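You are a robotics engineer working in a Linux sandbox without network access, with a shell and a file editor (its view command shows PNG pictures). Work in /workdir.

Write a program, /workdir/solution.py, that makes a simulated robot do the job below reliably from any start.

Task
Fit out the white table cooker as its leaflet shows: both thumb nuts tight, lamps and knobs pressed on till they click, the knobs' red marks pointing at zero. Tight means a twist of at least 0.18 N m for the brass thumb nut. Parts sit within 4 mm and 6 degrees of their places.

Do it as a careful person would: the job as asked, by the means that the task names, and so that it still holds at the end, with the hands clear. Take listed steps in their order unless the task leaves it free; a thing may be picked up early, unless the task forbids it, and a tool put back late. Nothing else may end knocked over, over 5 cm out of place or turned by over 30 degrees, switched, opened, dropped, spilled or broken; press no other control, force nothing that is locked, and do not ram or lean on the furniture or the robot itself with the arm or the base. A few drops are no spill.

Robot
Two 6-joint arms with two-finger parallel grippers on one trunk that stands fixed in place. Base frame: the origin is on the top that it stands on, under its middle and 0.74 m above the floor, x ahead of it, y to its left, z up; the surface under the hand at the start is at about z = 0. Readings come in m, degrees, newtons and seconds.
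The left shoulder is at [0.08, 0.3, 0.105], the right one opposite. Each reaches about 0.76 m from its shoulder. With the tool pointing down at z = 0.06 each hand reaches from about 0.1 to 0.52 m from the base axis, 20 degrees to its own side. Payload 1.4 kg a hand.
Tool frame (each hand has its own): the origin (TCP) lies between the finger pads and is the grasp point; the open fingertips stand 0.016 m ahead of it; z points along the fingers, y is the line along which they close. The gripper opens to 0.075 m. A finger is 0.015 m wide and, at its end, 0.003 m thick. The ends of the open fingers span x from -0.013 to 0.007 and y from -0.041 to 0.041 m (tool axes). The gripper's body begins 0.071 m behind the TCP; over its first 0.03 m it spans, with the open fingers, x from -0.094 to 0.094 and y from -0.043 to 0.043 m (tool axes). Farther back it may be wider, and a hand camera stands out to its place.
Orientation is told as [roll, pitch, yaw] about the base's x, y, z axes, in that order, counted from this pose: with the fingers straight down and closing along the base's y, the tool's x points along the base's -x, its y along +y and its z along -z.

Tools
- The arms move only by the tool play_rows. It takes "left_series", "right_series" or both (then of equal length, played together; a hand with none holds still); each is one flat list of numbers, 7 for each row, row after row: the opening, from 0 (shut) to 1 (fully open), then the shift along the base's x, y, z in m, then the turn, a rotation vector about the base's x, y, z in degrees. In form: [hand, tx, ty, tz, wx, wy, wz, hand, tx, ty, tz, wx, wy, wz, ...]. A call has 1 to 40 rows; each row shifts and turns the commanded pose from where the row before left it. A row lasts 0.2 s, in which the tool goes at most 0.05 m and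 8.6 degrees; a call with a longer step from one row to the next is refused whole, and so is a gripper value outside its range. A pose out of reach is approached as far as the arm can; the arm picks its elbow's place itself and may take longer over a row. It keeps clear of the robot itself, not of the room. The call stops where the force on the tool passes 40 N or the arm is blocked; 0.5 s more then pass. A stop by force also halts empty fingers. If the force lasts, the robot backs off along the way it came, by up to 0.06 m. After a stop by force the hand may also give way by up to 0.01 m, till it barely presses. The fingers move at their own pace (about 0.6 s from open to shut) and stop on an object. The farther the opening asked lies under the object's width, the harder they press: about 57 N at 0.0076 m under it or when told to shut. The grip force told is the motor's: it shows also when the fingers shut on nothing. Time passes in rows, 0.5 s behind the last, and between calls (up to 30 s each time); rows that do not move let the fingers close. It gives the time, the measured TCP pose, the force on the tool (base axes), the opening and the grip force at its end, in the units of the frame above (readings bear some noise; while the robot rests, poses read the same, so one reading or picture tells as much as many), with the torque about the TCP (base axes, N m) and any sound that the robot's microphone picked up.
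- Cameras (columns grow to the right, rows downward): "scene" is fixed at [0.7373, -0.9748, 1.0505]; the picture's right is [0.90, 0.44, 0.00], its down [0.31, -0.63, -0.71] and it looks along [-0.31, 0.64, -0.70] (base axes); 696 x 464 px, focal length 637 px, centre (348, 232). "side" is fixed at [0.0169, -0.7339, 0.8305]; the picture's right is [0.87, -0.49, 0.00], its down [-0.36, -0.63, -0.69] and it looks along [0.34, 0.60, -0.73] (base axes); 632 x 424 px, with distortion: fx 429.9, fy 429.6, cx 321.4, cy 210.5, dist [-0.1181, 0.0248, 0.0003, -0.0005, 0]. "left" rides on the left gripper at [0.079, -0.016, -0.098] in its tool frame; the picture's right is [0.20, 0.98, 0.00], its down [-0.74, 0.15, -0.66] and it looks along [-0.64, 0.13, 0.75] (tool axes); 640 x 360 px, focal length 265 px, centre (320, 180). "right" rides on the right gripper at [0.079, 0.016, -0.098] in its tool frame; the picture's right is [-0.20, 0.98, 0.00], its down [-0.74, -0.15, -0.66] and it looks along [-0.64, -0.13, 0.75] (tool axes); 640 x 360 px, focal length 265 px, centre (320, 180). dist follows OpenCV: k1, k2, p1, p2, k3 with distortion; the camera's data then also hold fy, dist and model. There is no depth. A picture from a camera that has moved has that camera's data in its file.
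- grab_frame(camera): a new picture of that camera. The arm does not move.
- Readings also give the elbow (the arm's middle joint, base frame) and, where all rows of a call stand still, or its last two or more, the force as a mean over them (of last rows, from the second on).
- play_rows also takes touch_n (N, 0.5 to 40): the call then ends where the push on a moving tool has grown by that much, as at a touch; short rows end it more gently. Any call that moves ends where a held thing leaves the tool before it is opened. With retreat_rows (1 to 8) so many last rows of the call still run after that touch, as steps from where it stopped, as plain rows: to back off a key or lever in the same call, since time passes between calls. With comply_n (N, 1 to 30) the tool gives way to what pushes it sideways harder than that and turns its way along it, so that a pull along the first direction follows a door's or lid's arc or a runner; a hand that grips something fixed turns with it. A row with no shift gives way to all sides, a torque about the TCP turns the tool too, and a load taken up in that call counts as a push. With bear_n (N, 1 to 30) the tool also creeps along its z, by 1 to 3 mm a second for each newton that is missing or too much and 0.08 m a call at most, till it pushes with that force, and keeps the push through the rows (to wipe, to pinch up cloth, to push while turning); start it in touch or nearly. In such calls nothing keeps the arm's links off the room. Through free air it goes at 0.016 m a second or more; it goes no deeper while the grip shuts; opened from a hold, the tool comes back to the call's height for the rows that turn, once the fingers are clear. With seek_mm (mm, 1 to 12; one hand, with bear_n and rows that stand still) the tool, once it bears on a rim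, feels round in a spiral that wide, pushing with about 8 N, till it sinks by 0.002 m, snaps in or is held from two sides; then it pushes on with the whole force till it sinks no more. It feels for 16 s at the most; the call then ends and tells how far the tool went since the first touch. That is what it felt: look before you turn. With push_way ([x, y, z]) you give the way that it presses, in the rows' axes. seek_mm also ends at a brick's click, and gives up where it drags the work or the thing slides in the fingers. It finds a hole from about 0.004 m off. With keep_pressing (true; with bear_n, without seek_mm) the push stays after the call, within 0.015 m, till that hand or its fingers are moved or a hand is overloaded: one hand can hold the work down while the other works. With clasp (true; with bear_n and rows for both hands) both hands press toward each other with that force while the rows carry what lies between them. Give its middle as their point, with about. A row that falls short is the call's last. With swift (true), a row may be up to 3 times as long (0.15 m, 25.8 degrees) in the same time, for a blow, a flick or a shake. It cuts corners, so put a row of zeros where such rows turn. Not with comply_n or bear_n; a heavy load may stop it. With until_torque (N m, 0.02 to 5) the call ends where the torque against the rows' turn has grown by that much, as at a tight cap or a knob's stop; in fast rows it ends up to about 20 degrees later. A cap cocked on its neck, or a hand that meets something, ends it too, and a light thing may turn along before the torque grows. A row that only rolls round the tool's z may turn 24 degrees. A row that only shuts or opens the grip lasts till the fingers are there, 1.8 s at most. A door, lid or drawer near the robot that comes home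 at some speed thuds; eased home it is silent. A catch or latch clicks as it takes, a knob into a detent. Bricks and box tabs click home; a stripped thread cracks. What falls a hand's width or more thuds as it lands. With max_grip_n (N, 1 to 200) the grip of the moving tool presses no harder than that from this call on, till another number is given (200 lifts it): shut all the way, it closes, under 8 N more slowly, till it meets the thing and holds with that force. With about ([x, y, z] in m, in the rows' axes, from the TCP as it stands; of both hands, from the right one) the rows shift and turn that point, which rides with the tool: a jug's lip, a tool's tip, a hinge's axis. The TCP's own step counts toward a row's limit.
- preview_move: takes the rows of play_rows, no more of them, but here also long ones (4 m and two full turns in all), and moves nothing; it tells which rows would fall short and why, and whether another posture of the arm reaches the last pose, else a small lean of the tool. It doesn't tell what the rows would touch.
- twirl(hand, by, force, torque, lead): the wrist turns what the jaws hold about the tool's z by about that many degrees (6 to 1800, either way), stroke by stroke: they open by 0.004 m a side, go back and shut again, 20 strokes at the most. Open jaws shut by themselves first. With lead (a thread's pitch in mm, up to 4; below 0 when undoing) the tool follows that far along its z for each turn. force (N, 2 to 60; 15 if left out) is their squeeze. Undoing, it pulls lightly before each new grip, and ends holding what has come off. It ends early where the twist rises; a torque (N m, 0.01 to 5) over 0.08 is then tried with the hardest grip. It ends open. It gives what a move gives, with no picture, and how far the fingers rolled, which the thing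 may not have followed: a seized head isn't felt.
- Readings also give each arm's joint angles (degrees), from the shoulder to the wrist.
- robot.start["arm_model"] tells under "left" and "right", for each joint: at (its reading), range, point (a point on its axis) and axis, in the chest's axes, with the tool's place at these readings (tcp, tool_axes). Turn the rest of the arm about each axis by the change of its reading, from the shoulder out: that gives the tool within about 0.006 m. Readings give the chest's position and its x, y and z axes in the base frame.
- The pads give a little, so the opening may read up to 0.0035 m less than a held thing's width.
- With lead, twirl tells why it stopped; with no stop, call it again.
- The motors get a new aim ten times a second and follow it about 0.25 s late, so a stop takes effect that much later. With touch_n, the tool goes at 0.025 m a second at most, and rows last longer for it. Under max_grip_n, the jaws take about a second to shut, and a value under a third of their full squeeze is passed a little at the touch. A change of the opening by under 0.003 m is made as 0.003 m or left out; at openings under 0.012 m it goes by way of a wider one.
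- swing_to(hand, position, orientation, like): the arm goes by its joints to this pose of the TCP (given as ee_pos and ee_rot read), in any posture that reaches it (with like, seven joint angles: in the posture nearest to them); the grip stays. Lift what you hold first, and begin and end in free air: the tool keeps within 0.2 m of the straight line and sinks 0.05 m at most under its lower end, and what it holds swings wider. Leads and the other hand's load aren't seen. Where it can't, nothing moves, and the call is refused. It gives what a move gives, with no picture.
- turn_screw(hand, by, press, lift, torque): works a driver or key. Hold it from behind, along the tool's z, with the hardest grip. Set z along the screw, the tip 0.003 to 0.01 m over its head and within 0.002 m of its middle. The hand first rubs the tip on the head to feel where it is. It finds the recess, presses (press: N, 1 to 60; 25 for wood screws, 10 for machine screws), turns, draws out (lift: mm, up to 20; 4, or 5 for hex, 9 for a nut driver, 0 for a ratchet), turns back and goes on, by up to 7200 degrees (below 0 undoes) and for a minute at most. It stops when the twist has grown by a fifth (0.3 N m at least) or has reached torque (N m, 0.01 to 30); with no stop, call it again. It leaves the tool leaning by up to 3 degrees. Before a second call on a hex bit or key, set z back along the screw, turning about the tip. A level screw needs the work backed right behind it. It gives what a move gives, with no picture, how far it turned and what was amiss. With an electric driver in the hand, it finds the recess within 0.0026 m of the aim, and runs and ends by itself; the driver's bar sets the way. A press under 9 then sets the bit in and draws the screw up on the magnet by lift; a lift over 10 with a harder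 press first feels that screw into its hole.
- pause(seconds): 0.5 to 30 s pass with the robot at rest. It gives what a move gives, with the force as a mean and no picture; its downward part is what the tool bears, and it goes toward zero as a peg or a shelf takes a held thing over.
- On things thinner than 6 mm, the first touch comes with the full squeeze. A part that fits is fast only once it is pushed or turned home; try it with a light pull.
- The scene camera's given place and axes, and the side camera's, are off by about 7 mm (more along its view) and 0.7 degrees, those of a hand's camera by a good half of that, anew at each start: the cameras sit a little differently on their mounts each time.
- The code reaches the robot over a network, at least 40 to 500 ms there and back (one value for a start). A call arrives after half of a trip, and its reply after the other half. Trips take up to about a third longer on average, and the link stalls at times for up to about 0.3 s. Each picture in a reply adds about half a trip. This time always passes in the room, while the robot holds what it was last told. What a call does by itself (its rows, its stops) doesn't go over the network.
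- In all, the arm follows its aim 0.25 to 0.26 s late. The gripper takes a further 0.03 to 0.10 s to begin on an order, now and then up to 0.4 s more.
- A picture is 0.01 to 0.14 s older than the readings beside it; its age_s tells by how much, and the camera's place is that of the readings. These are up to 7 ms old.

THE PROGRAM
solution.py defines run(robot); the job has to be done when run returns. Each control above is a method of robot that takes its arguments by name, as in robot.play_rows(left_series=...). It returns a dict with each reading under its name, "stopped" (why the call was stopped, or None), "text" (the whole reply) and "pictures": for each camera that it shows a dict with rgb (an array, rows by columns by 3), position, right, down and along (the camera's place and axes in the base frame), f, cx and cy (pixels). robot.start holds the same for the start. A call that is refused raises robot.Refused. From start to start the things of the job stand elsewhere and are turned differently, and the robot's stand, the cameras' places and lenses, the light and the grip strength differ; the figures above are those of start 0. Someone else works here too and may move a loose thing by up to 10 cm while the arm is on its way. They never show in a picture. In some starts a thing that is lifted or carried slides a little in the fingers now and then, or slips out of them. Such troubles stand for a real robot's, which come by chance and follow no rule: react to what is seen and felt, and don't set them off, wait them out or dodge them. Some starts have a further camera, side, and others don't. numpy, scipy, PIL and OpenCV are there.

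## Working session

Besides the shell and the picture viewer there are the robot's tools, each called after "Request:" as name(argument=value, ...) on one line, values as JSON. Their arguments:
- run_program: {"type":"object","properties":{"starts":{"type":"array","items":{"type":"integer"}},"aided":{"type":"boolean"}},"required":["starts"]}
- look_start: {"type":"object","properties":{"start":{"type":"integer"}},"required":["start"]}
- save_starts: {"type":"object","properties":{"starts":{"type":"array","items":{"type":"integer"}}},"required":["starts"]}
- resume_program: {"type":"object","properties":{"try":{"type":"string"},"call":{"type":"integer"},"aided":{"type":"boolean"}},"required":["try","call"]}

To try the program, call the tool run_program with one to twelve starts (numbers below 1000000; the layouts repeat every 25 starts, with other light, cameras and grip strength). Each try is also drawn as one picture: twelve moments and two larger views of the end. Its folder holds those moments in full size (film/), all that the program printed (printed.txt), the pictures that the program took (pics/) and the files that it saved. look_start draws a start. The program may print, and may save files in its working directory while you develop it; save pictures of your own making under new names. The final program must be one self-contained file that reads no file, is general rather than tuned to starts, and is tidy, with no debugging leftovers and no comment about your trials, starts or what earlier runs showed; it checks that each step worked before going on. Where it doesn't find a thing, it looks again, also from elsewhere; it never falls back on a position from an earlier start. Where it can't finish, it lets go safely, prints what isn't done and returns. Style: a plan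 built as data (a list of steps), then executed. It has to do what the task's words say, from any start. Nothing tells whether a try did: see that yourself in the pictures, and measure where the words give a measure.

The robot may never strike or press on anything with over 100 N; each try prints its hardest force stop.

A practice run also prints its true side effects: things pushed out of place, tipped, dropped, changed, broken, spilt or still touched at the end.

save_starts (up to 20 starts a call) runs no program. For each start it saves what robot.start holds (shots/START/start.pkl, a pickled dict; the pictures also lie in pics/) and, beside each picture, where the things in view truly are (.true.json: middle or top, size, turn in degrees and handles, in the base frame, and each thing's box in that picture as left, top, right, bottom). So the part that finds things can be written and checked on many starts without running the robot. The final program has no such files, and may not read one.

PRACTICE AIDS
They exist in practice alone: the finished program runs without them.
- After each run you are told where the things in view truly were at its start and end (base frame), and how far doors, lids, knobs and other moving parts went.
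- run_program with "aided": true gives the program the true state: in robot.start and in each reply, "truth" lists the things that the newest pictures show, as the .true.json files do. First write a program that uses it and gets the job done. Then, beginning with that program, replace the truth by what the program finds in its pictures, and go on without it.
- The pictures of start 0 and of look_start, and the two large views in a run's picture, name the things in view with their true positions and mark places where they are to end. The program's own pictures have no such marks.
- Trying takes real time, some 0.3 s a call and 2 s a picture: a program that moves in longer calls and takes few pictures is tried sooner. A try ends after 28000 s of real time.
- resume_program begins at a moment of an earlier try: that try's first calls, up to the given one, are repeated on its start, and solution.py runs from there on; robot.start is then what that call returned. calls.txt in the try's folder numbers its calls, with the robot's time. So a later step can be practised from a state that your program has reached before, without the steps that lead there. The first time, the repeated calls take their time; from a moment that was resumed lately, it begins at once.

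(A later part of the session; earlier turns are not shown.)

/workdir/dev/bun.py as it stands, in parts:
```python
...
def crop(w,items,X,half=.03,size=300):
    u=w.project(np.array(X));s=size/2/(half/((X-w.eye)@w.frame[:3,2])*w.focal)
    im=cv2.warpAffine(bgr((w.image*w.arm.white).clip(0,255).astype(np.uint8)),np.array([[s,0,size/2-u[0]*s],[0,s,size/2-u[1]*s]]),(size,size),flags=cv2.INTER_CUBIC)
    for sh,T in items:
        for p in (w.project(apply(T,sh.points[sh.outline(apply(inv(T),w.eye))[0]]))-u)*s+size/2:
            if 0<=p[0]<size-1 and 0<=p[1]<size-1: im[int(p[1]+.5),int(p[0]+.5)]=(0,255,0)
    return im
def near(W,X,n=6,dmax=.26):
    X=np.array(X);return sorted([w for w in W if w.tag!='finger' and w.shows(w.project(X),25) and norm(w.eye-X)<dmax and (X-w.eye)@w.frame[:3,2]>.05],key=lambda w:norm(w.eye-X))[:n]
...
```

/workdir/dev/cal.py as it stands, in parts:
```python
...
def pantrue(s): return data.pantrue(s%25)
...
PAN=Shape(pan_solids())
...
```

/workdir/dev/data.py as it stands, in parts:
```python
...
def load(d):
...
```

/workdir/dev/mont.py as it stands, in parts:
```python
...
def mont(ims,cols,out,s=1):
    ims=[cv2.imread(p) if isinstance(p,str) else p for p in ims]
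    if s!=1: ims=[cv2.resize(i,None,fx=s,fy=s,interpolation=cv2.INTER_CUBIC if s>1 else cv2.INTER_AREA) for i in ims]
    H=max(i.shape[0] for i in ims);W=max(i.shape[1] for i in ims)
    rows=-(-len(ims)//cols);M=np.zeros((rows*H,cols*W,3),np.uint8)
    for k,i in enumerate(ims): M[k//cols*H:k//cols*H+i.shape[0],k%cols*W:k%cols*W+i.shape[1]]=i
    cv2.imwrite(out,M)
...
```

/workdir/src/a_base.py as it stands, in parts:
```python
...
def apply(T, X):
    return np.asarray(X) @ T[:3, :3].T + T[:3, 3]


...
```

```bash
cd /workdir; cat src/e_vision.py dev/lib.py dev/rec.py dev/cal.py dev/bun.py
```

```text
# ------------------------------------------------------------------------------------------------
# Pictures, and fitting shapes to their edges
# ------------------------------------------------------------------------------------------------

def contrast_table():
    """For each pair of paints: the colour direction that tells them apart, the step along it, its certainty."""
    spread = [np.outer(c, c) * shade ** 2 + np.eye(3) * ((tint * c.mean()) ** 2 + 16)
              for c, shade, tint in zip(COLOUR, SHADE, TINT + 0.04)]
    count = len(COLOUR)
    direction, step, sure = np.zeros((count, count, 3)), np.zeros((count, count)), np.zeros((count, count))
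    for a, b in itertools.product(range(count), repeat=2):
        change = COLOUR[b] - COLOUR[a]
        best = np.linalg.solve(spread[a] + spread[b], change)
        sure[a, b] = math.sqrt(best @ change)
        direction[a, b] = unit(best if sure[a, b] > 1 else np.ones(3))
        step[a, b] = direction[a, b] @ change if sure[a, b] > 1 else 45
    return direction, step, sure


DIRECTION, STEP, SURE = contrast_table()
CREASED = [PAINT[name] for name in ("white", "yellow", "board")]
MIRRORS = [PAINT[name] for name in ("steel", "shine", "wall")]


def camera_frame(picture):
    axes = Rotation.from_matrix(np.c_[picture["right"], picture["down"], picture["along"]])
    return frame(axes.as_matrix(), picture["position"])


class View:
    """A hand camera's picture with the posture in which it was taken."""

    def __init__(self, arm, picture, way, width):
        self.arm, self.way, self.width = arm, way.copy(), width
        self.q = arm.solve(camera_frame(picture) @ inv(arm.mount_drawn))
        self.image = cv2.GaussianBlur(np.ascontiguousarray(picture["rgb"], np.uint8), (0, 0), 0.6)
        self.size = np.array(self.image.shape[1::-1])
        self.focal, self.centre = picture["f"], np.array([picture["cx"], picture["cy"]]) - 0.5
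        self.refresh()

    def refresh(self):
        """Takes over the arm's present calibration and masks the gripper."""
        self.tool = self.arm.tool(self.q, self.way)
        self.frame = self.tool @ self.arm.mount
        self.eye = self.frame[:3, 3]
        mask = np.zeros(self.image.shape[:2], np.uint8)
        for solid in gripper_solids(self.arm.side, self.width):
            corners = self.project(apply(self.tool, np.vstack([solid.low, solid.high])))
            cv2.fillConvexPoly(mask, cv2.convexHull(np.round(corners).clip(-3000, 3000).astype(np.int32)), 1)
        self.gripper = mask > 0
        self.blocked = cv2.dilate(mask, np.ones((7, 7), np.uint8)) > 0

    def project(self, X):
        local = (X - self.eye) @ self.frame[:3, :3]
        return local[..., :2] / np.maximum(local[..., 2:], 0.005) * self.focal + self.centre

    def rays(self, uv):
        return unit(np.concatenate([(uv - self.centre) / self.focal, uv[..., :1] * 0 + 1], -1) @ self.frame[:3, :3].T)

    def inside(self, uv, border=3):
        return np.all((uv >= border) & (uv < self.size - 1 - border), -1)

    def shows(self, uv, border=3):
        """Which places lie in the picture and clear of the gripper."""
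        at = np.round(uv).clip(0, self.size - 1).astype(int)
        return self.inside(uv, border) & ~self.blocked[at[..., 1], at[..., 0]]

    def colours(self, uv):
        flat = uv.reshape(-1, 2).astype(np.float32)
        padded = np.resize(flat, (len(flat) // 1024 + 1, 1024, 2))
        found = cv2.remap(self.image, padded, None, cv2.INTER_LINEAR, borderMode=cv2.BORDER_REPLICATE)
        return found.reshape(-1, 3)[:len(flat)].reshape(uv.shape[:-1] + (3,)) * self.arm.white


def bare_table(eye, rays):
    """Stands in for the surroundings where nothing is known of them."""
    return np.full(len(rays), FAR), np.full(len(rays), PAINT["table"])


class Edges:
    """The edge samples of a shape in one view, each matched with the picture's nearest fitting edge."""

    def __init__(self, view, shape, T, around=bare_table, masked=True):
        self.view = view
        uv = view.project(apply(T, shape.points))
        k, cross, inner, outer = shape.outline(apply(inv(T), view.eye), view.shows(uv) if masked else view.inside(uv))
        X = apply(T, shape.points[k])
        cross = cross @ T[:3, :3].T
        distance = np.linalg.norm(X - view.eye, axis=1)
        depth, paint = around(view.eye, unit(X - view.eye + cross * 0.7 * MM))
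        outer = np.where(outer < 0, paint, outer)
        weight = np.where(inner == outer, 0.4 * np.isin(inner, CREASED), np.where(SURE[inner, outer] > 1, 1.0, 0.2))
        weight[np.isin(inner, MIRRORS)] *= 0.3
        use = (depth > distance - 2.5 * MM) & (weight > 0)
        self.index, self.inner, self.outer, self.trust = k[use], inner[use], outer[use], weight[use]
        self.points, self.tangents, self.cross = shape.points[self.index], shape.tangents[self.index], cross[use]

    def match(self, T, reach):
        """Searches up to reach pixels across each sample."""
        view, X = self.view, apply(T, self.points)
        uv = view.project(X)
        along = unit(view.project(X + self.tangents @ T[:3, :3].T * 1e-4) - uv)
        normal = along[:, ::-1] * [-1, 1]
        normal *= np.sign(np.sum(normal * (view.project(X + self.cross * 1e-4) - uv), 1))[:, None]
        offsets = np.arange(-reach - 1, reach + 1.01, 0.5)
        line = uv[:, None] + offsets[:, None] * normal[:, None]
        profile = view.colours(line + np.array([-1.0, 0, 1])[:, None, None, None] * along[:, None]).mean(0)
        profile = np.einsum("nsc,nc->ns", profile, DIRECTION[self.inner, self.outer])
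        slope = profile[:, 2:] - profile[:, :-2]
        slope = np.where(SURE[self.inner, self.outer][:, None] > 1, slope, np.abs(slope))
        enough = np.clip(0.13 * STEP[self.inner, self.outer], 4, 20)[:, None]
        before, here, after = slope[:, :-2], slope[:, 1:-1], slope[:, 2:]
        offsets = offsets[2:-2]
        merit = np.where((here >= before) & (here > after), np.minimum(here, enough + 0.3 * here), 0)
        j = (merit * np.exp(-0.5 * (offsets / reach) ** 2)).argmax(1)
        i = np.arange(len(j))
        a, b, c = before[i, j], here[i, j], after[i, j]
        offset = offsets[j] + (0.25 * (a - c) / np.minimum(a - 2 * b + c, -1e-6)).clip(-0.5, 0.5)
        self.normal, self.target = normal, uv + offset[:, None] * normal
        self.weight = self.trust * np.clip(merit[i, j] / enough[:, 0], 0, 1) ** 2

    def misfit(self, T):
        """Pixels between samples and their matches, and their change with a step of the pose."""
        view, X = self.view, apply(T, self.points)
        uv = view.project(X)
        depth = (X - view.eye) @ view.frame[:3, 2]
        pull = np.c_[self.normal * view.focal, -np.sum(self.normal * (uv - view.centre), 1)]
        pull = pull @ view.frame[:3, :3].T / depth[:, None]
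        return np.sum((uv - self.target) * self.normal, 1), np.c_[pull, np.cross(X - T[:3, 3], pull)]


class Fit:
    """A shape's pose fitted to views; support is the share of its edges that the pictures bear out."""

    def __init__(self, shape, T, views, firmness, reaches, around=bare_table, prior=None, masked=True):
        prior = T if prior is None else prior
        drawn_at = None
        for reach in reaches:
            if drawn_at is None or np.any(np.abs(gap(T, drawn_at)) > np.repeat([1.5 * MM, 3 * DEG], 3)):
                self.edges = [Edges(view, shape, T, around, masked) for view in views]
                self.edges, drawn_at = [e for e in self.edges if len(e.points) > 3], T
            for e in self.edges:
                e.match(T, reach)
            for _ in range(3):
                H, g = np.zeros((6, 6)), np.zeros(6)
                for e in self.edges:
                    misfit, slopes = e.misfit(T)
                    weight = e.weight / (1 + (misfit / max(reach / 3, 0.8)) ** 2) ** 2 / max(1, reach / 3) ** 2
                    H += slopes.T @ (slopes * weight[:, None])
                    g += slopes.T @ (weight * misfit)
                T = moved(T, -np.linalg.solve(H + firmness, g + firmness @ gap(T, prior)))
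        self.pose, self.information = T, H
        self.count = sum(e.trust.sum() for e in self.edges)
        borne = sum(np.sum(e.weight * np.exp(-0.5 * e.misfit(T)[0] ** 2)) for e in self.edges)
        self.support = borne / (self.count + 1e-9)


def sighting(view, shape, T, doubt, reaches, guess=np.zeros(6)):
    """Where the camera truly was, told by a shape at the known pose T, as calibrate() takes it."""
    lever = np.eye(6)
    lever[:3, 3:] = np.cross(np.eye(3), T[:3, 3] - view.eye).T
    back = np.linalg.inv(lever)
    fit = Fit(shape, moved(T, -lever @ guess), [view], back.T @ np.linalg.inv(doubt) @ back, reaches, prior=T)
    return (view.q, view.way, T @ inv(fit.pose) @ view.frame, lever.T @ fit.information @ lever / 0.8 ** 2), fit
# loads the src modules into one namespace
import sys,glob,pickle,json,time,os; sys.path.insert(0,'/workdir/dev')
from mont import mont
for _f in sorted(glob.glob('/workdir/src/[a-z]_*.py')): exec(compile(open(_f).read(),_f,'exec'))
np.set_printoptions(precision=3,suppress=True,linewidth=170)
def bgr(i): return np.ascontiguousarray(i[...,::-1])
# logging wrapper round the robot (development only)
import pickle,cv2,numpy as np,time
class Log:
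    def __init__(s,robot,path='log.pkl'):
        s._r=robot;s.start=robot.start;s.Refused=robot.Refused;s._f=open(path,'wb');s.n=0;s._put('start',{},robot.start)
    def _put(s,n,k,r):
        r=dict(r)
        if 'pictures' in r: r['pictures']={c:{**p,'rgb':cv2.imencode('.png',np.asarray(p['rgb']),[cv2.IMWRITE_PNG_COMPRESSION,1])[1]} for c,p in r['pictures'].items()}
        pickle.dump((n,k,r),s._f);s._f.flush()
    def note(s,**k): s._put('note',k,{})
    def __getattr__(s,n):
        def f(**k):
            try: r=getattr(s._r,n)(**k)
            except s.Refused as e: s._put(n,k,{'refused':str(e)});raise
            s.n+=1;s._put(n,k,r);return r
        return f
def read(d,pics=True):
    out=[]
    with open(d+'/log.pkl','rb') as f:
        while True:
            try: n,k,r=pickle.load(f)
            except Exception: break
            if pics:
                for p in r.get('pictures',{}).values(): p['rgb']=cv2.imdecode(p['rgb'],1)
            out.append((n,k,r))
    return out
from v7 import *
import data
def pantrue(s): return data.pantrue(s%25)
def loadviews(d):
    if '006_' in d:
        st,kin,V0=data.load(d);log=pickle.load(open(d+'/log.pkl','rb'));V=[]
        for v in V0:
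            h=v['h'];w=np.sign(v['q']-v['qprev'])*([-1,1,1,1,1,1] if h=='left' else [1,1,1,1,-1,-1])
            k=sum(u['h']==h for u in V);V.append(dict(h=h,pic=log[v['i']][2]['pictures'][h],r=v['r'],way=w,tag='parts' if k<7 else 'pan'))
    else: st,V=views(d)
    out={}
    for h in HANDS:
        A=H0(type('r',(),{'start':st}),h).arm;out[h]=[]
        for v in V:
            if v['h']==h: w=View(A,v['pic'],v['way'],v['r'][h+'_grip_width']);w.tag=v['tag'];out[h].append(w)
    return out
def draw(view,items,s=2,col=(0,255,0),im=None):
    if im is None: im=cv2.resize(bgr((view.image*view.arm.white).clip(0,255).astype(np.uint8)),None,fx=s,fy=s,interpolation=cv2.INTER_CUBIC)
    for sh,T in items:
        k=sh.outline(apply(inv(T),view.eye))[0];X=apply(T,sh.points[k]);X=X[(X-view.eye)@view.frame[:3,2]>.02]
        for u in (view.project(X)+.5)*s-.5:
            if 0<=u[0]<im.shape[1]-1 and 0<=u[1]<im.shape[0]-1: im[int(u[1]+.5),int(u[0]+.5)]=col
    return im
PAN=Shape(pan_solids())
def calib(W,P,verbose=False):
    A=W[0].arm;S={}
    A.white=(46/np.mean([np.median(w.image[cv2.erode(w.gripper.astype(np.uint8),np.ones((25,25)))>0],0) for w in W],0)).astype(np.float32);A.white/=A.white.mean()
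    order=sorted(W,key=lambda w:w.tag!='pan')
    for rnd in range(2):
        for i,w in enumerate(order):
            w.refresh();J=A.camera_slopes(w.q,w.way)[1];D=J@A.doubt@J.T+np.linalg.inv(stiffness(.5*MM,.15*DEG))
            sd=math.sqrt(np.trace(D[:3,:3]))/.15*265+math.sqrt(np.trace(D[3:,3:]))*265
            RS=[r for r in(20,16,12,8,5,3,2,2) if r<max(sd*1.5,3.5)];rng=np.random.default_rng(0)
            s,f=sighting(w,PAN,P,D,RS)
            for k in range(25 if sd>8 else 0):
                if f.support>.7: break
                s2,f2=sighting(w,PAN,P,D,RS,rng.multivariate_normal(np.zeros(6),D*.4))
                if f2.support>f.support: s,f=s2,f2
            if f.support<.7 and f.count>60 and rnd==0: print('poor',i,round(sd),round(f.count),round(f.support,2))
            if verbose: print(rnd,w.tag,round(sd,1),round(f.count),round(f.support,2),gap(s[2],w.frame)/([MM]*3+[DEG]*3))
            if f.count>60 and f.support>.6:
                S[i]=s
                if rnd==0 and i<10: A.calibrate(S.values())
        A.calibrate(S.values())
    for w in W: w.refresh()
    A.S=list(S.values())
RUNS=[f'runs/007_start{s}' for s in(27,37,39)]+[f'runs/006_start{s}' for s in(0,1,3,5,8,11)]
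if __name__=='__main__':
    ALL={}
    for d in RUNS:
        s=int(d.split('start')[1]);V=loadviews(d);ALL[s]=V
        for h in HANDS:
            t=time.time();calib(V[h],pantrue(s),s==27 and h=='left');A=V[h][0].arm
            print(s,h,len(A.S),'%.1fs'%(time.time()-t),A.white,A.error[24:27]/MM,np.sqrt(np.diag(A.doubt))[24:27]/MM,A.error[6:12]/DEG)
    pickle.dump(ALL,open('/tmp/ALL.pkl','wb'))
from cal import *
def bundle(build,P,free,inst,reaches=(4,3,2,2,2),sd=3,quiet=False):
    """inst: list of dict(views,T,firm,around)"""
    P=dict(P);P0=dict(P);n=len(free)
    for reach in reaches:
        sh=Shape(build(type('g',(),P)));D=[]
        for k in free:
            p=Shape(build(type('g',(),{**P,k:P[k]+1e-5}))).points
            if len(p)!=len(sh.points): P[k]+=.02;D.append(sh.points*0)
            else: D.append((p-sh.points)/1e-5)
        D=np.array(D);H=np.eye(n)/sd**2;g=np.array([P[k]-P0[k] for k in free])/sd**2;sup=[]
        for I in inst:
            I.setdefault('T0',I['T']);f=Fit(sh,I['T'],I['views'],I['firm'],(reach,),I.get('around',bare_table),prior=I['T0']);T=I['T']=f.pose;sup.append(f.support);I['fit']=f
            HH=np.zeros((n+6,n+6));gg=np.zeros(n+6)
            for e in f.edges:
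                r,J=e.misfit(T);JJ=np.c_[np.einsum('pnc,nc->np',D[:,e.index]@T[:3,:3].T,J[:,:3]),J];wt=e.weight/(1+(r/max(reach/3,.8))**2)**2*.3
                HH+=JJ.T@(JJ*wt[:,None]);gg+=JJ.T@(wt*r)
            HH[n:,n:]+=I['firm']*.3;gg[n:]+=I['firm']@gap(T,I['T0'])*.3;B=np.linalg.solve(HH[n:,n:],HH[n:,:n]).T;H+=HH[:n,:n]-B@HH[n:,:n];g+=gg[:n]-B@gg[n:]
        for k,x in zip(free,-np.linalg.solve(H,g)): P[k]+=x
    if not quiet: print('support %.2f'%np.mean(sup),{k:'%.2f(%.2f)'%(P[k],s) for k,s in zip(free,np.sqrt(np.diag(np.linalg.inv(H))))})
    return P,sh
def crop(w,items,X,half=.03,size=300):
    u=w.project(np.array(X));s=size/2/(half/((X-w.eye)@w.frame[:3,2])*w.focal)
    im=cv2.warpAffine(bgr((w.image*w.arm.white).clip(0,255).astype(np.uint8)),np.array([[s,0,size/2-u[0]*s],[0,s,size/2-u[1]*s]]),(size,size),flags=cv2.INTER_CUBIC)
    for sh,T in items:
        for p in (w.project(apply(T,sh.points[sh.outline(apply(inv(T),w.eye))[0]]))-u)*s+size/2:
            if 0<=p[0]<size-1 and 0<=p[1]<size-1: im[int(p[1]+.5),int(p[0]+.5)]=(0,255,0)
    return im
def near(W,X,n=6,dmax=.26):
    X=np.array(X);return sorted([w for w in W if w.tag!='finger' and w.shows(w.project(X),25) and norm(w.eye-X)<dmax and (X-w.eye)@w.frame[:3,2]>.05],key=lambda w:norm(w.eye-X))[:n]
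def truths(s,name):
    o={}
    for c in('scene','right','left'):
        for t in json.load(open(f'/workdir/shots/{s%25}/pics/000_{c}.true.json'))['things']:
            if name in t['name']: o[tuple(t['centre'])]=t
    return list(o.values())
```

```bash
cd /workdir; cat dev/data.py dev/v7.py dev/hand0.py dev/exp7.py dev/mont.py; head -60 v/layouts.txt; cat solution.py | head -50
```

```text
import sys; sys.path.insert(0,'/workdir/dev')
from kin0 import *
from mont import mont
import glob,json
np.set_printoptions(precision=4,suppress=True,linewidth=170)
F=264.7
def load(d):
    log=pickle.load(open(d+'/log.pkl','rb'));st=log[0][2];out=[];last=st;prev=st
    kin={h:Kin(st,h) for h in('left','right')}
    for i,(n,k,r) in enumerate(log):
        if 't' in r: prev=last;last=r
        for h,p in r.get('pictures',{}).items():
            if h in kin:
                C=T_(np.c_[p['right'],p['down'],p['along']],p['position']);u,_,v=np.linalg.svd(C[:3,:3]);C[:3,:3]=u@v
                out.append(dict(h=h,im=p['rgb'],C=C,q=np.radians(np.array(last[h+'_joint angles'])[J]),qprev=np.radians(np.array(prev[h+'_joint angles'])[J]),r=last,i=i))
    return st,kin,out
def proj(C,X):
    c=(np.asarray(X)-C[:3,3])@C[:3,:3];z=np.maximum(c[...,2:],1e-3)
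    return c[...,:2]/z*F+[319.5,179.5]
def rect(im,C,P,xr,yr,z,res):
    xs=np.arange(xr[0],xr[1],res);ys=np.arange(yr[0],yr[1],res)
    X,Y=np.meshgrid(xs,ys,indexing='ij');W=np.stack([X,Y,X*0+z],-1)@P[:3,:3].T+P[:3,3]
    uv=proj(C,W).astype(np.float32)
    return cv2.remap(im,uv[...,0],uv[...,1],cv2.INTER_CUBIC)
def bgr(i): return np.ascontiguousarray(i[...,::-1])
def pantrue(s):
    t=[t for t in json.load(open(f'/workdir/shots/{s}/pics/000_scene.true.json'))['things'] if 'pan' in t['name']][0]
    return T_(rv([0,0,np.radians(t['yaw']-90)]),[*t['centre'][:2],0])
from hand0 import *
def views(d):
    log=read(d);st=log[0][2];out=[];last=st;tag={}
    for n,k,r in log[1:]:
        if n=='note': tag={**tag,**k}
        if 't' in r: last=r
        if n=='grab_frame' and k['camera'] in HANDS:
            h=k['camera'];out.append(dict(tag,pic=r['pictures'][h],r=last,im=r['pictures'][h]['rgb']))
    return st,out
if __name__=='__main__':
    st,V=views(sys.argv[1]);W=[v for v in V if v['h']==sys.argv[2] and v['tag']==sys.argv[3]];print(len(W))
    idx=[int(a) for a in sys.argv[6:]] or range(len(W))
    mont([bgr(W[i]['im']) for i in idx],int(sys.argv[4]),'v/a.png',float(sys.argv[5]))
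from lib import *
from rec import Log,read
LAG=np.array([0.24,0.66,0.58,0.38,0.40,0.40])*DEG;BIAS=np.array([0,0,-.08,0,0,0])*DEG
def readpose(r,h): return frame(Rotation.from_euler('xyz',r[h+'_ee_rot'],degrees=True).as_matrix()@DOWN,r[h+'_ee_pos'])
def campose(p): return frame(Rotation.from_matrix(np.c_[p['right'],p['down'],p['along']]).as_matrix(),p['position'])
class H0:
    def __init__(s,robot,h):
        s.robot,s.h=robot,h;s.sg=1 if h=='left' else -1
        s.arm=Arm([.06,.3*s.sg,.105],inv(readpose(robot.start,h))@campose(robot.start['pictures'][h]))
        s.read(robot.start);s.sent=s.q.copy();s.way=np.zeros(6);s.g=1
    def read(s,r): s.r=r;s.T=readpose(r,s.h);s.q=s.arm.solve(s.T)
    def play(s,aims,**k):
        Ts=s.arm.chain(np.array([s.sent,*aims]))[0];rows=[]
        for a,b in zip(Ts,Ts[1:]):
            d=gap(b,a);rows.append([s.g,*d[:3],*d[3:]/DEG])
        for i in range(0,len(rows),40):
            r=s.robot.play_rows(**{s.h+'_series':[float(x) for row in rows[i:i+40] for x in row]},**k);s.read(r)
            if r['stopped'] or any('reach' in a for a in r): print('!!',r['stopped'],[r[a] for a in r if 'reach' in a])
        s.sent=aims[-1]
    def follow(s,Q,pace=1,**k):
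        Q=np.array([s.q,*Q]);Ts=s.arm.chain(Q)[0]
        L=np.r_[0,np.cumsum([max(norm(d[:3])/.036,norm(d[3:])/(6*DEG))+1e-6 for d in map(gap,Ts[1:],Ts)])]
        at=0;aims=[];last=s.q;step=0
        while at<L[-1]:
            step=min(pace,step+.35,.06+.5*(L[-1]-at));at=min(L[-1],at+step)
            q=np.array([np.interp(at,L,Q[:,j]) for j in range(6)])
            mv=np.abs(q-last)>.03*DEG;s.way=np.where(mv,np.sign(q-last),s.way);last=np.where(mv,q,last)
            aims.append(q+s.way*LAG+BIAS)
        s.play(aims,**k)
    def goq(s,q,**k): s.follow(s.q+(q-s.q)*np.linspace(0,1,12)[1:,None],**k)
    def go(s,T,**k):
        q=s.arm.solve(T)
        if room_in_joints(q)<.02: print('unreach',s.h,T[:3,3],np.degrees(q));return False
        s.goq(q,**k);return True
    def line(s,T,**k):
        d=gap(T,s.T);s.follow(s.arm.solve(np.array([moved(s.T,d*t) for t in np.linspace(0,1,12)[1:]])),**k)
    def nudge(s,T,f=1.):
        e=s.arm.solve(T)-s.q;slack=s.sent-s.q-BIAS;mv=np.abs(e)>.025*DEG;w=np.sign(e)
        aim=np.where(mv,s.q+e+BIAS+w*np.maximum(LAG*f,slack*w),s.sent);s.way=np.where(mv,w,s.way)
        s.play([(aim+s.sent)/2,aim])
    def grip(s,g): s.g=g;s.play([s.sent]*2)
    def pic(s,tag=''):
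        s.robot.note(tag=tag,h=s.h,way=s.way.copy());return s.robot.grab_frame(camera=s.h)
def pose(p,yaw=0,tilt=(0,0)): return frame(rot([tilt[0]*DEG,tilt[1]*DEG,0])@rot(EZ*yaw*DEG)@DOWN,p)
def lookposes(H,target,n,rng,dist=(.13,.2),zmin=.09,px=(120,520,40,170),avoid=None):
    out=[]
    for i in range(40000):
        R=rot(np.r_[rng.normal(0,.35,2),0])@rot(EZ*rng.uniform(-3.1,3.1))@DOWN
        C=frame(R)@H.arm.mount;d=unit([(rng.uniform(*px[:2])-320)/265,(rng.uniform(*px[2:])-180)/265,1])
        T=frame(R,np.array(target)-C[:3,3]-C[:3,:3]@d*rng.uniform(*dist));q=H.arm.solve(T)
        if room_in_joints(q)<.05: continue
        P=apply(T,[[0,.04,.016],[0,-.04,.016],[.11,.04,-.09],[.11,-.04,-.09],[-.095,.05,-.07],[-.095,-.05,-.07]])
        if P[:,2].min()<zmin-.016: continue
        pts=np.vstack([P,H.arm.chain(q)[1][2:],(T@H.arm.mount)[:3,3]])
        if (np.hypot(pts[:,0],pts[:,1])<.11).any() or pts[:,0].min()<.02: continue
        out.append(q)
        if len(out)==n: break
    return sorted(out,key=lambda q:q[5])
def safe(H,q,z=.075):
    def low(a,b): 
        Ts=H.arm.chain(a+(b-a)*np.linspace(0,1,12)[:,None])[0]
        return min(apply(T,[[0,.04,.016],[0,-.04,.016],[.11,0,-.09],[-.095,0,-.07]])[:,2].min() for T in Ts[1:-1])
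    if low(H.q,q)<z-.01:
        m=(H.q+q)/2;m[1]-=.2;H.goq(m)
    H.goq(q)
import sys; sys.path.insert(0,'/workdir/dev')
from hand0 import *
def run(robot):
    robot=Log(robot);rng=np.random.default_rng(3);Hs={h:H0(robot,h) for h in HANDS}
    for h,H in Hs.items():
        sg=H.sg
        for t in [(.42,.1*sg,0),(.25,0,0),(.44,.17*sg,.02),(.4,0,0)]:
            for q in lookposes(H,t,2,rng,dist=(.17,.23),zmin=.1): safe(H,q);H.pic('pan')
        H.go(pose([.25,.08*sg,.11],-60*sg,(0,0)))
        for g in(1,.8,.6,.4,.2,0):
            H.grip(g);H.pic('finger')
        H.go(pose([.2,.12*sg,.12],-20*sg,(0,20)))
        for g in(0,.3,.7,1):
            H.grip(g);H.pic('finger')
        for t in [(.131,.15*sg,.027),(.131,.08*sg,.027),(.131,0,.027)]:
            for q in lookposes(H,t,3,rng,dist=(.14,.2),zmin=.085): safe(H,q);H.pic('panel')
        for t in ([(.2,-.345,.03),(.14,-.345,.02),(.44,-.265,.03),(.40,-.38,.01)] if sg<0 else [(.36,.27,.01),(.38,.38,.01),(.45,.36,.02),(.43,.25,.015)]):
            for q in lookposes(H,t,4,rng,dist=(.11,.16),zmin=.085): safe(H,q);H.pic('parts')
        # settling
        for i in range(6):
            T=pose([rng.uniform(.25,.42),sg*rng.uniform(.05,.17),.085],-sg*rng.uniform(0,90))
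            H.go(shift(z=.02)@T);H.line(T,pace=.5);es=[]
            for k in range(6): es.append(norm(gap(T,H.T)[:3])/MM);robot.note(tag='settle',T=T);H.nudge(T,[.8,1][i%2])
            e2=[]
            for k in range(1,6): H.nudge(shift(z=-.002*k)@T,[.8,1][i%2]);e2.append(norm(gap(T,H.T)[:2])/MM)
            print(h,np.round(es,2),np.round(e2,2))
        safe(H,np.radians([0,10,0,-12,0,0]))
    # each hand seen by the other
    L,R=Hs['left'],Hs['right']
    for A,B in((L,R),(R,L)):
        A.go(pose([.3,.12*A.sg,.13],0));
        for yaw in(0,-70*A.sg,-140*A.sg):
            A.go(pose([.3,.12*A.sg,.13],yaw))
            B.go(pose([.3,.2*B.sg,.17],-90*B.sg,(-30*B.sg,0)));robot.note(tag='other',T=A.T);B.pic('other')
        safe(B,np.radians([0,10,0,-12,0,0]));safe(A,np.radians([0,10,0,-12,0,0]))
    robot.grab_frame(camera='scene')
import sys,glob,cv2,numpy as np
def mont(ims,cols,out,s=1):
    ims=[cv2.imread(p) if isinstance(p,str) else p for p in ims]
    if s!=1: ims=[cv2.resize(i,None,fx=s,fy=s,interpolation=cv2.INTER_CUBIC if s>1 else cv2.INTER_AREA) for i in ims]
    H=max(i.shape[0] for i in ims);W=max(i.shape[1] for i in ims)
    rows=-(-len(ims)//cols);M=np.zeros((rows*H,cols*W,3),np.uint8)
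    for k,i in enumerate(ims): M[k//cols*H:k//cols*H+i.shape[0],k%cols*W:k%cols*W+i.shape[1]]=i
    cv2.imwrite(out,M)
if __name__=='__main__':
    mont(sys.argv[4:],int(sys.argv[2]),sys.argv[1],float(sys.argv[3]))
--- 0
  ss thumb nut: 359 244 15 y-90   | 
  control knob: 381 354 17 y90   | 
  ontrol panel: 131 -10 26 y90   | 
  oker element: 229 -345 23 y180   | 240 390 23 y-92   | 
  gy regulator: 449 328 32 y90   | 463 388 32 y111   | 
  rminal block: 436 266 18 y138   | 
  pport spring: 277 -455 10 y159   | 349 -421 18 y59   | 368 -355 18 y-138   | 410 -377 18 y119   | 449 -426 18 y131   | 465 -370 18 y-118   | 
  or capacitor: 303 255 19 y-132   | 
  e cooker pan: 335 -5 27 y88   | 
--- 1
  ss thumb nut: 406 304 15 y150   | 
  control knob: 381 404 17 y90   | 
  ontrol panel: 140 16 26 y86   | 
  oker element: 229 -295 23 y180   | 229 380 23 y180   | 
  gy regulator: 454 401 32 y-170   | 462 465 32 y-52   | 
  rminal block: 456 304 18 y90   | 
  pport spring: 355 -347 18 y-158   | 357 -202 18 y-101   | 358 -290 18 y177   | 398 -417 7 y174 T90  | 431 -298 18 y26   | 493 -343 7 y88 T90  | 
  or capacitor: 275 513 8 y-2 T90  | 
  e cooker pan: 346 56 27 y90   | 
--- 2
  ss thumb nut: 359 244 15 y-90   | 
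  control knob: 392 348 17 y130   | 
  ontrol panel: 131 -10 26 y90   | 
  oker element: 229 -345 23 y180   | 229 330 23 y180   | 
  gy regulator: 449 328 32 y90   | 469 433 32 y-150   | 
  rminal block: 486 240 16 y166 T15  | 
  pport spring: 348 -377 18 y158   | 404 -236 10 y44   | 460 -434 18 y17   | 467 -336 18 y-89   | 485 -392 10 y-46   | 486 -239 10 y45   | 
  or capacitor: 407 248 19 y90   | 
  e cooker pan: 326 -10 27 y90   | 
--- 3
  ss thumb nut: 359 244 15 y-90   | 
  control knob: 381 354 17 y90   | 
  ontrol panel: 134 -2 26 y90   | 
  oker element: 229 -345 23 y180   | 229 330 23 y180   | 
  gy regulator: 449 328 32 y90   | 449 402 32 y90   | 
  rminal block: 456 254 18 y90   | 
  pport spring: 212 -455 10 y-12   | 311 -455 10 y-78   | 353 -463 7 y2 T90  | 361 -306 18 y96   | 408 -442 18 y-12   | 425 -330 18 y-44   | 
  or capacitor: 407 248 19 y90   | 
  e cooker pan: 333 4 27 y90   | 
--- 4
  ss thumb nut: 360 308 15 y-91   | 
  control knob: 383 417 17 y89   | 
  ontrol panel: 128 19 26 y87   | 
  oker element: 229 -295 23 y180   | 231 396 23 y179   | 
  gy regulator: 442 408 32 y84   | 489 493 30 y170 T18  | 
  e pilot lamp: 474 -262 22 y109   | 
  rminal block: 448 298 18 y-124   | 
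  pport spring: 356 -257 18 y-101   | 430 -362 18 y88   | 430 -267 18 y-127   | 431 -411 7 y-2 T90  | 461 -187 10 y91   | 
  or capacitor: 408 311 19 y89   | 
  e cooker pan: 326 40 27 y90   | 
--- 5
  ss thumb nut: 359 244 15 y-90   | 
  control knob: 370 348 17 y-159   | 
  ontrol panel: 131 -10 26 y90   | 
  oker element: 229 -345 23 y180   | 229 330 23 y180   | 
  gy regulator: 472 316 32 y-171   | 483 373 30 y150 T17  | 
  rminal block: 456 254 18 y90   | 
  pport spring: 369 -454 10 y-36   | 371 -394 18 y140   | 378 -338 18 y31   | 447 -323 18 y-90   | 454 -455 10 y-154   | 468 -382 18 y40   | 
  or capacitor: 407 248 19 y90   | 
import sys; sys.path.insert(0,'/workdir/dev')
from hand0 import *
def run(robot):
    robot=Log(robot);rng=np.random.default_rng(3);H=H0(robot,'right')
    H.go(pose([.35,-.1,.08],40));c=H.sent.copy()
    robot.note(tag='rest')
    for i in range(4): H.play([c])
    for j in (0,1,2,3,4):
        robot.note(tag=f'ramp{j}');a=[1.,1.6,1.6,1.2,1.2][j]
        for x in np.r_[np.linspace(0,1,9)[1:],np.linspace(1,-1,17)[1:],np.linspace(-1,1,17)[1:]]: H.play([c+np.eye(6)[j]*x*a*DEG])
        robot.note(tag=f'step{j}')
        for n in(1,1,2,2,4,4,8,8):
            s=H.sent.copy();e=c-(s-c);H.play([s+(e-s)*(k+1)/n for k in range(n)]);H.play([e])
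        H.play([c])
    # slow landing
    for pace in(.05,.1,.2,.4):
        robot.note(tag=f'land{pace}')
        for i in range(3):
            H.line(pose([.35,-.1,.11],40));H.line(pose([.35,-.1,.08],40),pace=pace);H.play([H.sent])
    # pressing on the table beside the board
    H.go(pose([.3,-.3,.12],0));H.grip(0);H.go(pose([.42,-.17,.12],20));H.go(pose([.40,-.10,.05],30));H.line(pose([.40,-.10,.035],30),pace=.2)
    robot.note(tag='press');T=H.arm.chain(H.sent)[0]
    for k in range(1,26):
        H.play([H.arm.solve(shift(z=-.002*k)@T)])
        if H.r['stopped'] or H.r['right_contact_force'][2]>25: break
    H.pic('pressed')
    for k in range(k-1,0,-2): H.play([H.arm.solve(shift(z=-.002*k)@T)])
    H.line(pose([.40,-.10,.05],30))
    def down(n,**k):
        r=robot.play_rows(right_series=[0,0,0,-.005,0,0,0]*n,**k);print(k,r['text'][:900]);return r
    down(10,touch_n=3);robot.play_rows(right_series=[0]*14)
    r=robot.play_rows(right_series=[0]*7*10,bear_n=15);print(r['text'][:900])
    r=robot.play_rows(right_series=[0]*14);print(r['text'][:400])
    r=robot.play_rows(right_series=[0,0,0,.02,0,0,0]*2);print(r['text'][:400])
    r=robot.swing_to(hand='right',position=[.35,-.1,.1],orientation=[0,0,30]);print(r['text'][:900])
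    print(robot.preview_move(right_series=[0,0,0,.001,0,0,0]))
```

View /workdir/start0/pics/000_scene.png

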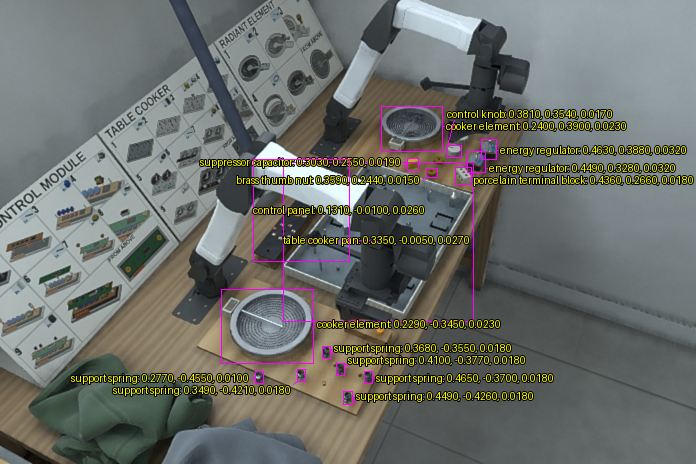

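```bash
cd /workdir; python3 -c "
import json
d=json.load(open('shots/0/pics/000_scene.true.json'))
print({k:v for k,v in d.items() if k!='things'})
for t in d['things']: print(t)
"; ls /tmp/*.pkl; ls runs/006_start0 runs/006_start0/film
```

```text
{'time_s': 0.0}
{'name': 'table cooker pan', 'centre': [0.335, -0.005, 0.027], 'size': [0.406, 0.286, 0.053], 'yaw': 88.0, 'tilt': 0, 'foot_top_z': [0.0, 0.053], 'box': [283, 162, 473, 321]}
{'name': 'support spring', 'centre': [0.277, -0.455, 0.01], 'size': [0.015, 0.015, 0.02], 'yaw': 159.0, 'tilt': 0, 'foot_top_z': [0.0, 0.02], 'box': [255, 371, 263, 383]}
{'name': 'support spring', 'centre': [0.41, -0.377, 0.018], 'size': [0.015, 0.015, 0.02], 'yaw': 119.0, 'tilt': 0, 'foot_top_z': [0.008, 0.028], 'box': [336, 363, 344, 375]}
{'name': 'support spring', 'centre': [0.465, -0.37, 0.018], 'size': [0.015, 0.015, 0.02], 'yaw': -118.0, 'tilt': 0, 'foot_top_z': [0.008, 0.028], 'box': [364, 371, 372, 383]}
{'name': 'cooker element', 'centre': [0.229, -0.345, 0.023], 'size': [0.189, 0.165, 0.029], 'yaw': 180.0, 'tilt': 0, 'foot_top_z': [0.008, 0.037], 'box': [221, 289, 313, 363]}
{'name': 'energy regulator', 'centre': [0.463, 0.388, 0.032], 'size': [0.042, 0.034, 0.047], 'yaw': 111.0, 'tilt': 0, 'foot_top_z': [0.008, 0.055], 'box': [481, 139, 496, 159]}
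{'name': 'support spring', 'centre': [0.368, -0.355, 0.018], 'size': [0.015, 0.015, 0.02], 'yaw': -138.0, 'tilt': 0, 'foot_top_z': [0.008, 0.028], 'box': [322, 346, 330, 358]}
{'name': 'support spring', 'centre': [0.349, -0.421, 0.018], 'size': [0.015, 0.015, 0.02], 'yaw': 59.0, 'tilt': 0, 'foot_top_z': [0.008, 0.028], 'box': [297, 369, 305, 381]}
{'name': 'support spring', 'centre': [0.449, -0.426, 0.018], 'size': [0.015, 0.015, 0.02], 'yaw': 131.0, 'tilt': 0, 'foot_top_z': [0.008, 0.028], 'box': [343, 391, 352, 404]}
{'name': 'cooker element', 'centre': [0.24, 0.39, 0.023], 'size': [0.189, 0.165, 0.029], 'yaw': -92.0, 'tilt': 0, 'foot_top_z': [0.008, 0.037], 'box': [381, 106, 442, 151]}
{'name': 'energy regulator', 'centre': [0.449, 0.328, 0.032], 'size': [0.042, 0.034, 0.047], 'yaw': 90.0, 'tilt': 0, 'foot_top_z': [0.008, 0.055], 'box': [467, 151, 485, 172]}
{'name': 'porcelain terminal block', 'centre': [0.436, 0.266, 0.018], 'size': [0.042, 0.022, 0.02], 'yaw': 138.0, 'tilt': 0, 'foot_top_z': [0.008, 0.028], 'box': [455, 167, 471, 184]}
{'name': 'suppressor capacitor', 'centre': [0.303, 0.255, 0.019], 'size': [0.026, 0.015, 0.022], 'yaw': -132.0, 'tilt': 0, 'foot_top_z': [0.008, 0.03], 'box': [407, 158, 418, 170]}
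{'name': 'control panel', 'centre': [0.131, -0.01, 0.026], 'size': [0.37, 0.056, 0.003], 'yaw': 90.0, 'tilt': 0, 'foot_top_z': [0.024, 0.027], 'box': [253, 159, 349, 261]}
{'name': 'brass thumb nut', 'centre': [0.359, 0.244, 0.015], 'size': [0.026, 0.026, 0.014], 'yaw': -90.0, 'tilt': 0, 'foot_top_z': [0.008, 0.022], 'box': [426, 168, 437, 177]}
{'name': 'control knob', 'centre': [0.381, 0.354, 0.017], 'size': [0.034, 0.034, 0.017], 'yaw': 90.0, 'tilt': 0, 'foot_top_z': [0.008, 0.025], 'box': [447, 145, 461, 157]}
/tmp/ALL.pkl
/tmp/VV.pkl
/tmp/ba.pkl
/tmp/ba2.pkl
runs/006_start0:
calls.txt
film
film.png
log.pkl
pics
printed.txt
solution.py

runs/006_start0/film:
00_0s.png
01_13s.png
02_27s.png
03_42s.png
04_55s.png
05_67s.png
06_73s.png
07_83s.png
08_94s.png
09_109s.png
10_122s.png
11_128s.png
```

```bash
cd /workdir; export OMP_NUM_THREADS=1; cat > dev/t1.py <<'E'
from bun import *
ALL=pickle.load(open('/tmp/ALL.pkl','rb'))
ims=[]
for s in (27,37,39,0,1,3):
  P=pantrue(s)
  for h,sg in(('left',1),('right',-1)):
    X=apply(P,np.array([106,166*sg,42])*MM)
    for w in near(ALL[s][h],X,2):
        ims.append(crop(w,[(PAN,P)],X,.025,300))
mont(ims[:15],5,'v/a.png')
E
python3 dev/t1.py
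```

```text
(no output)
```

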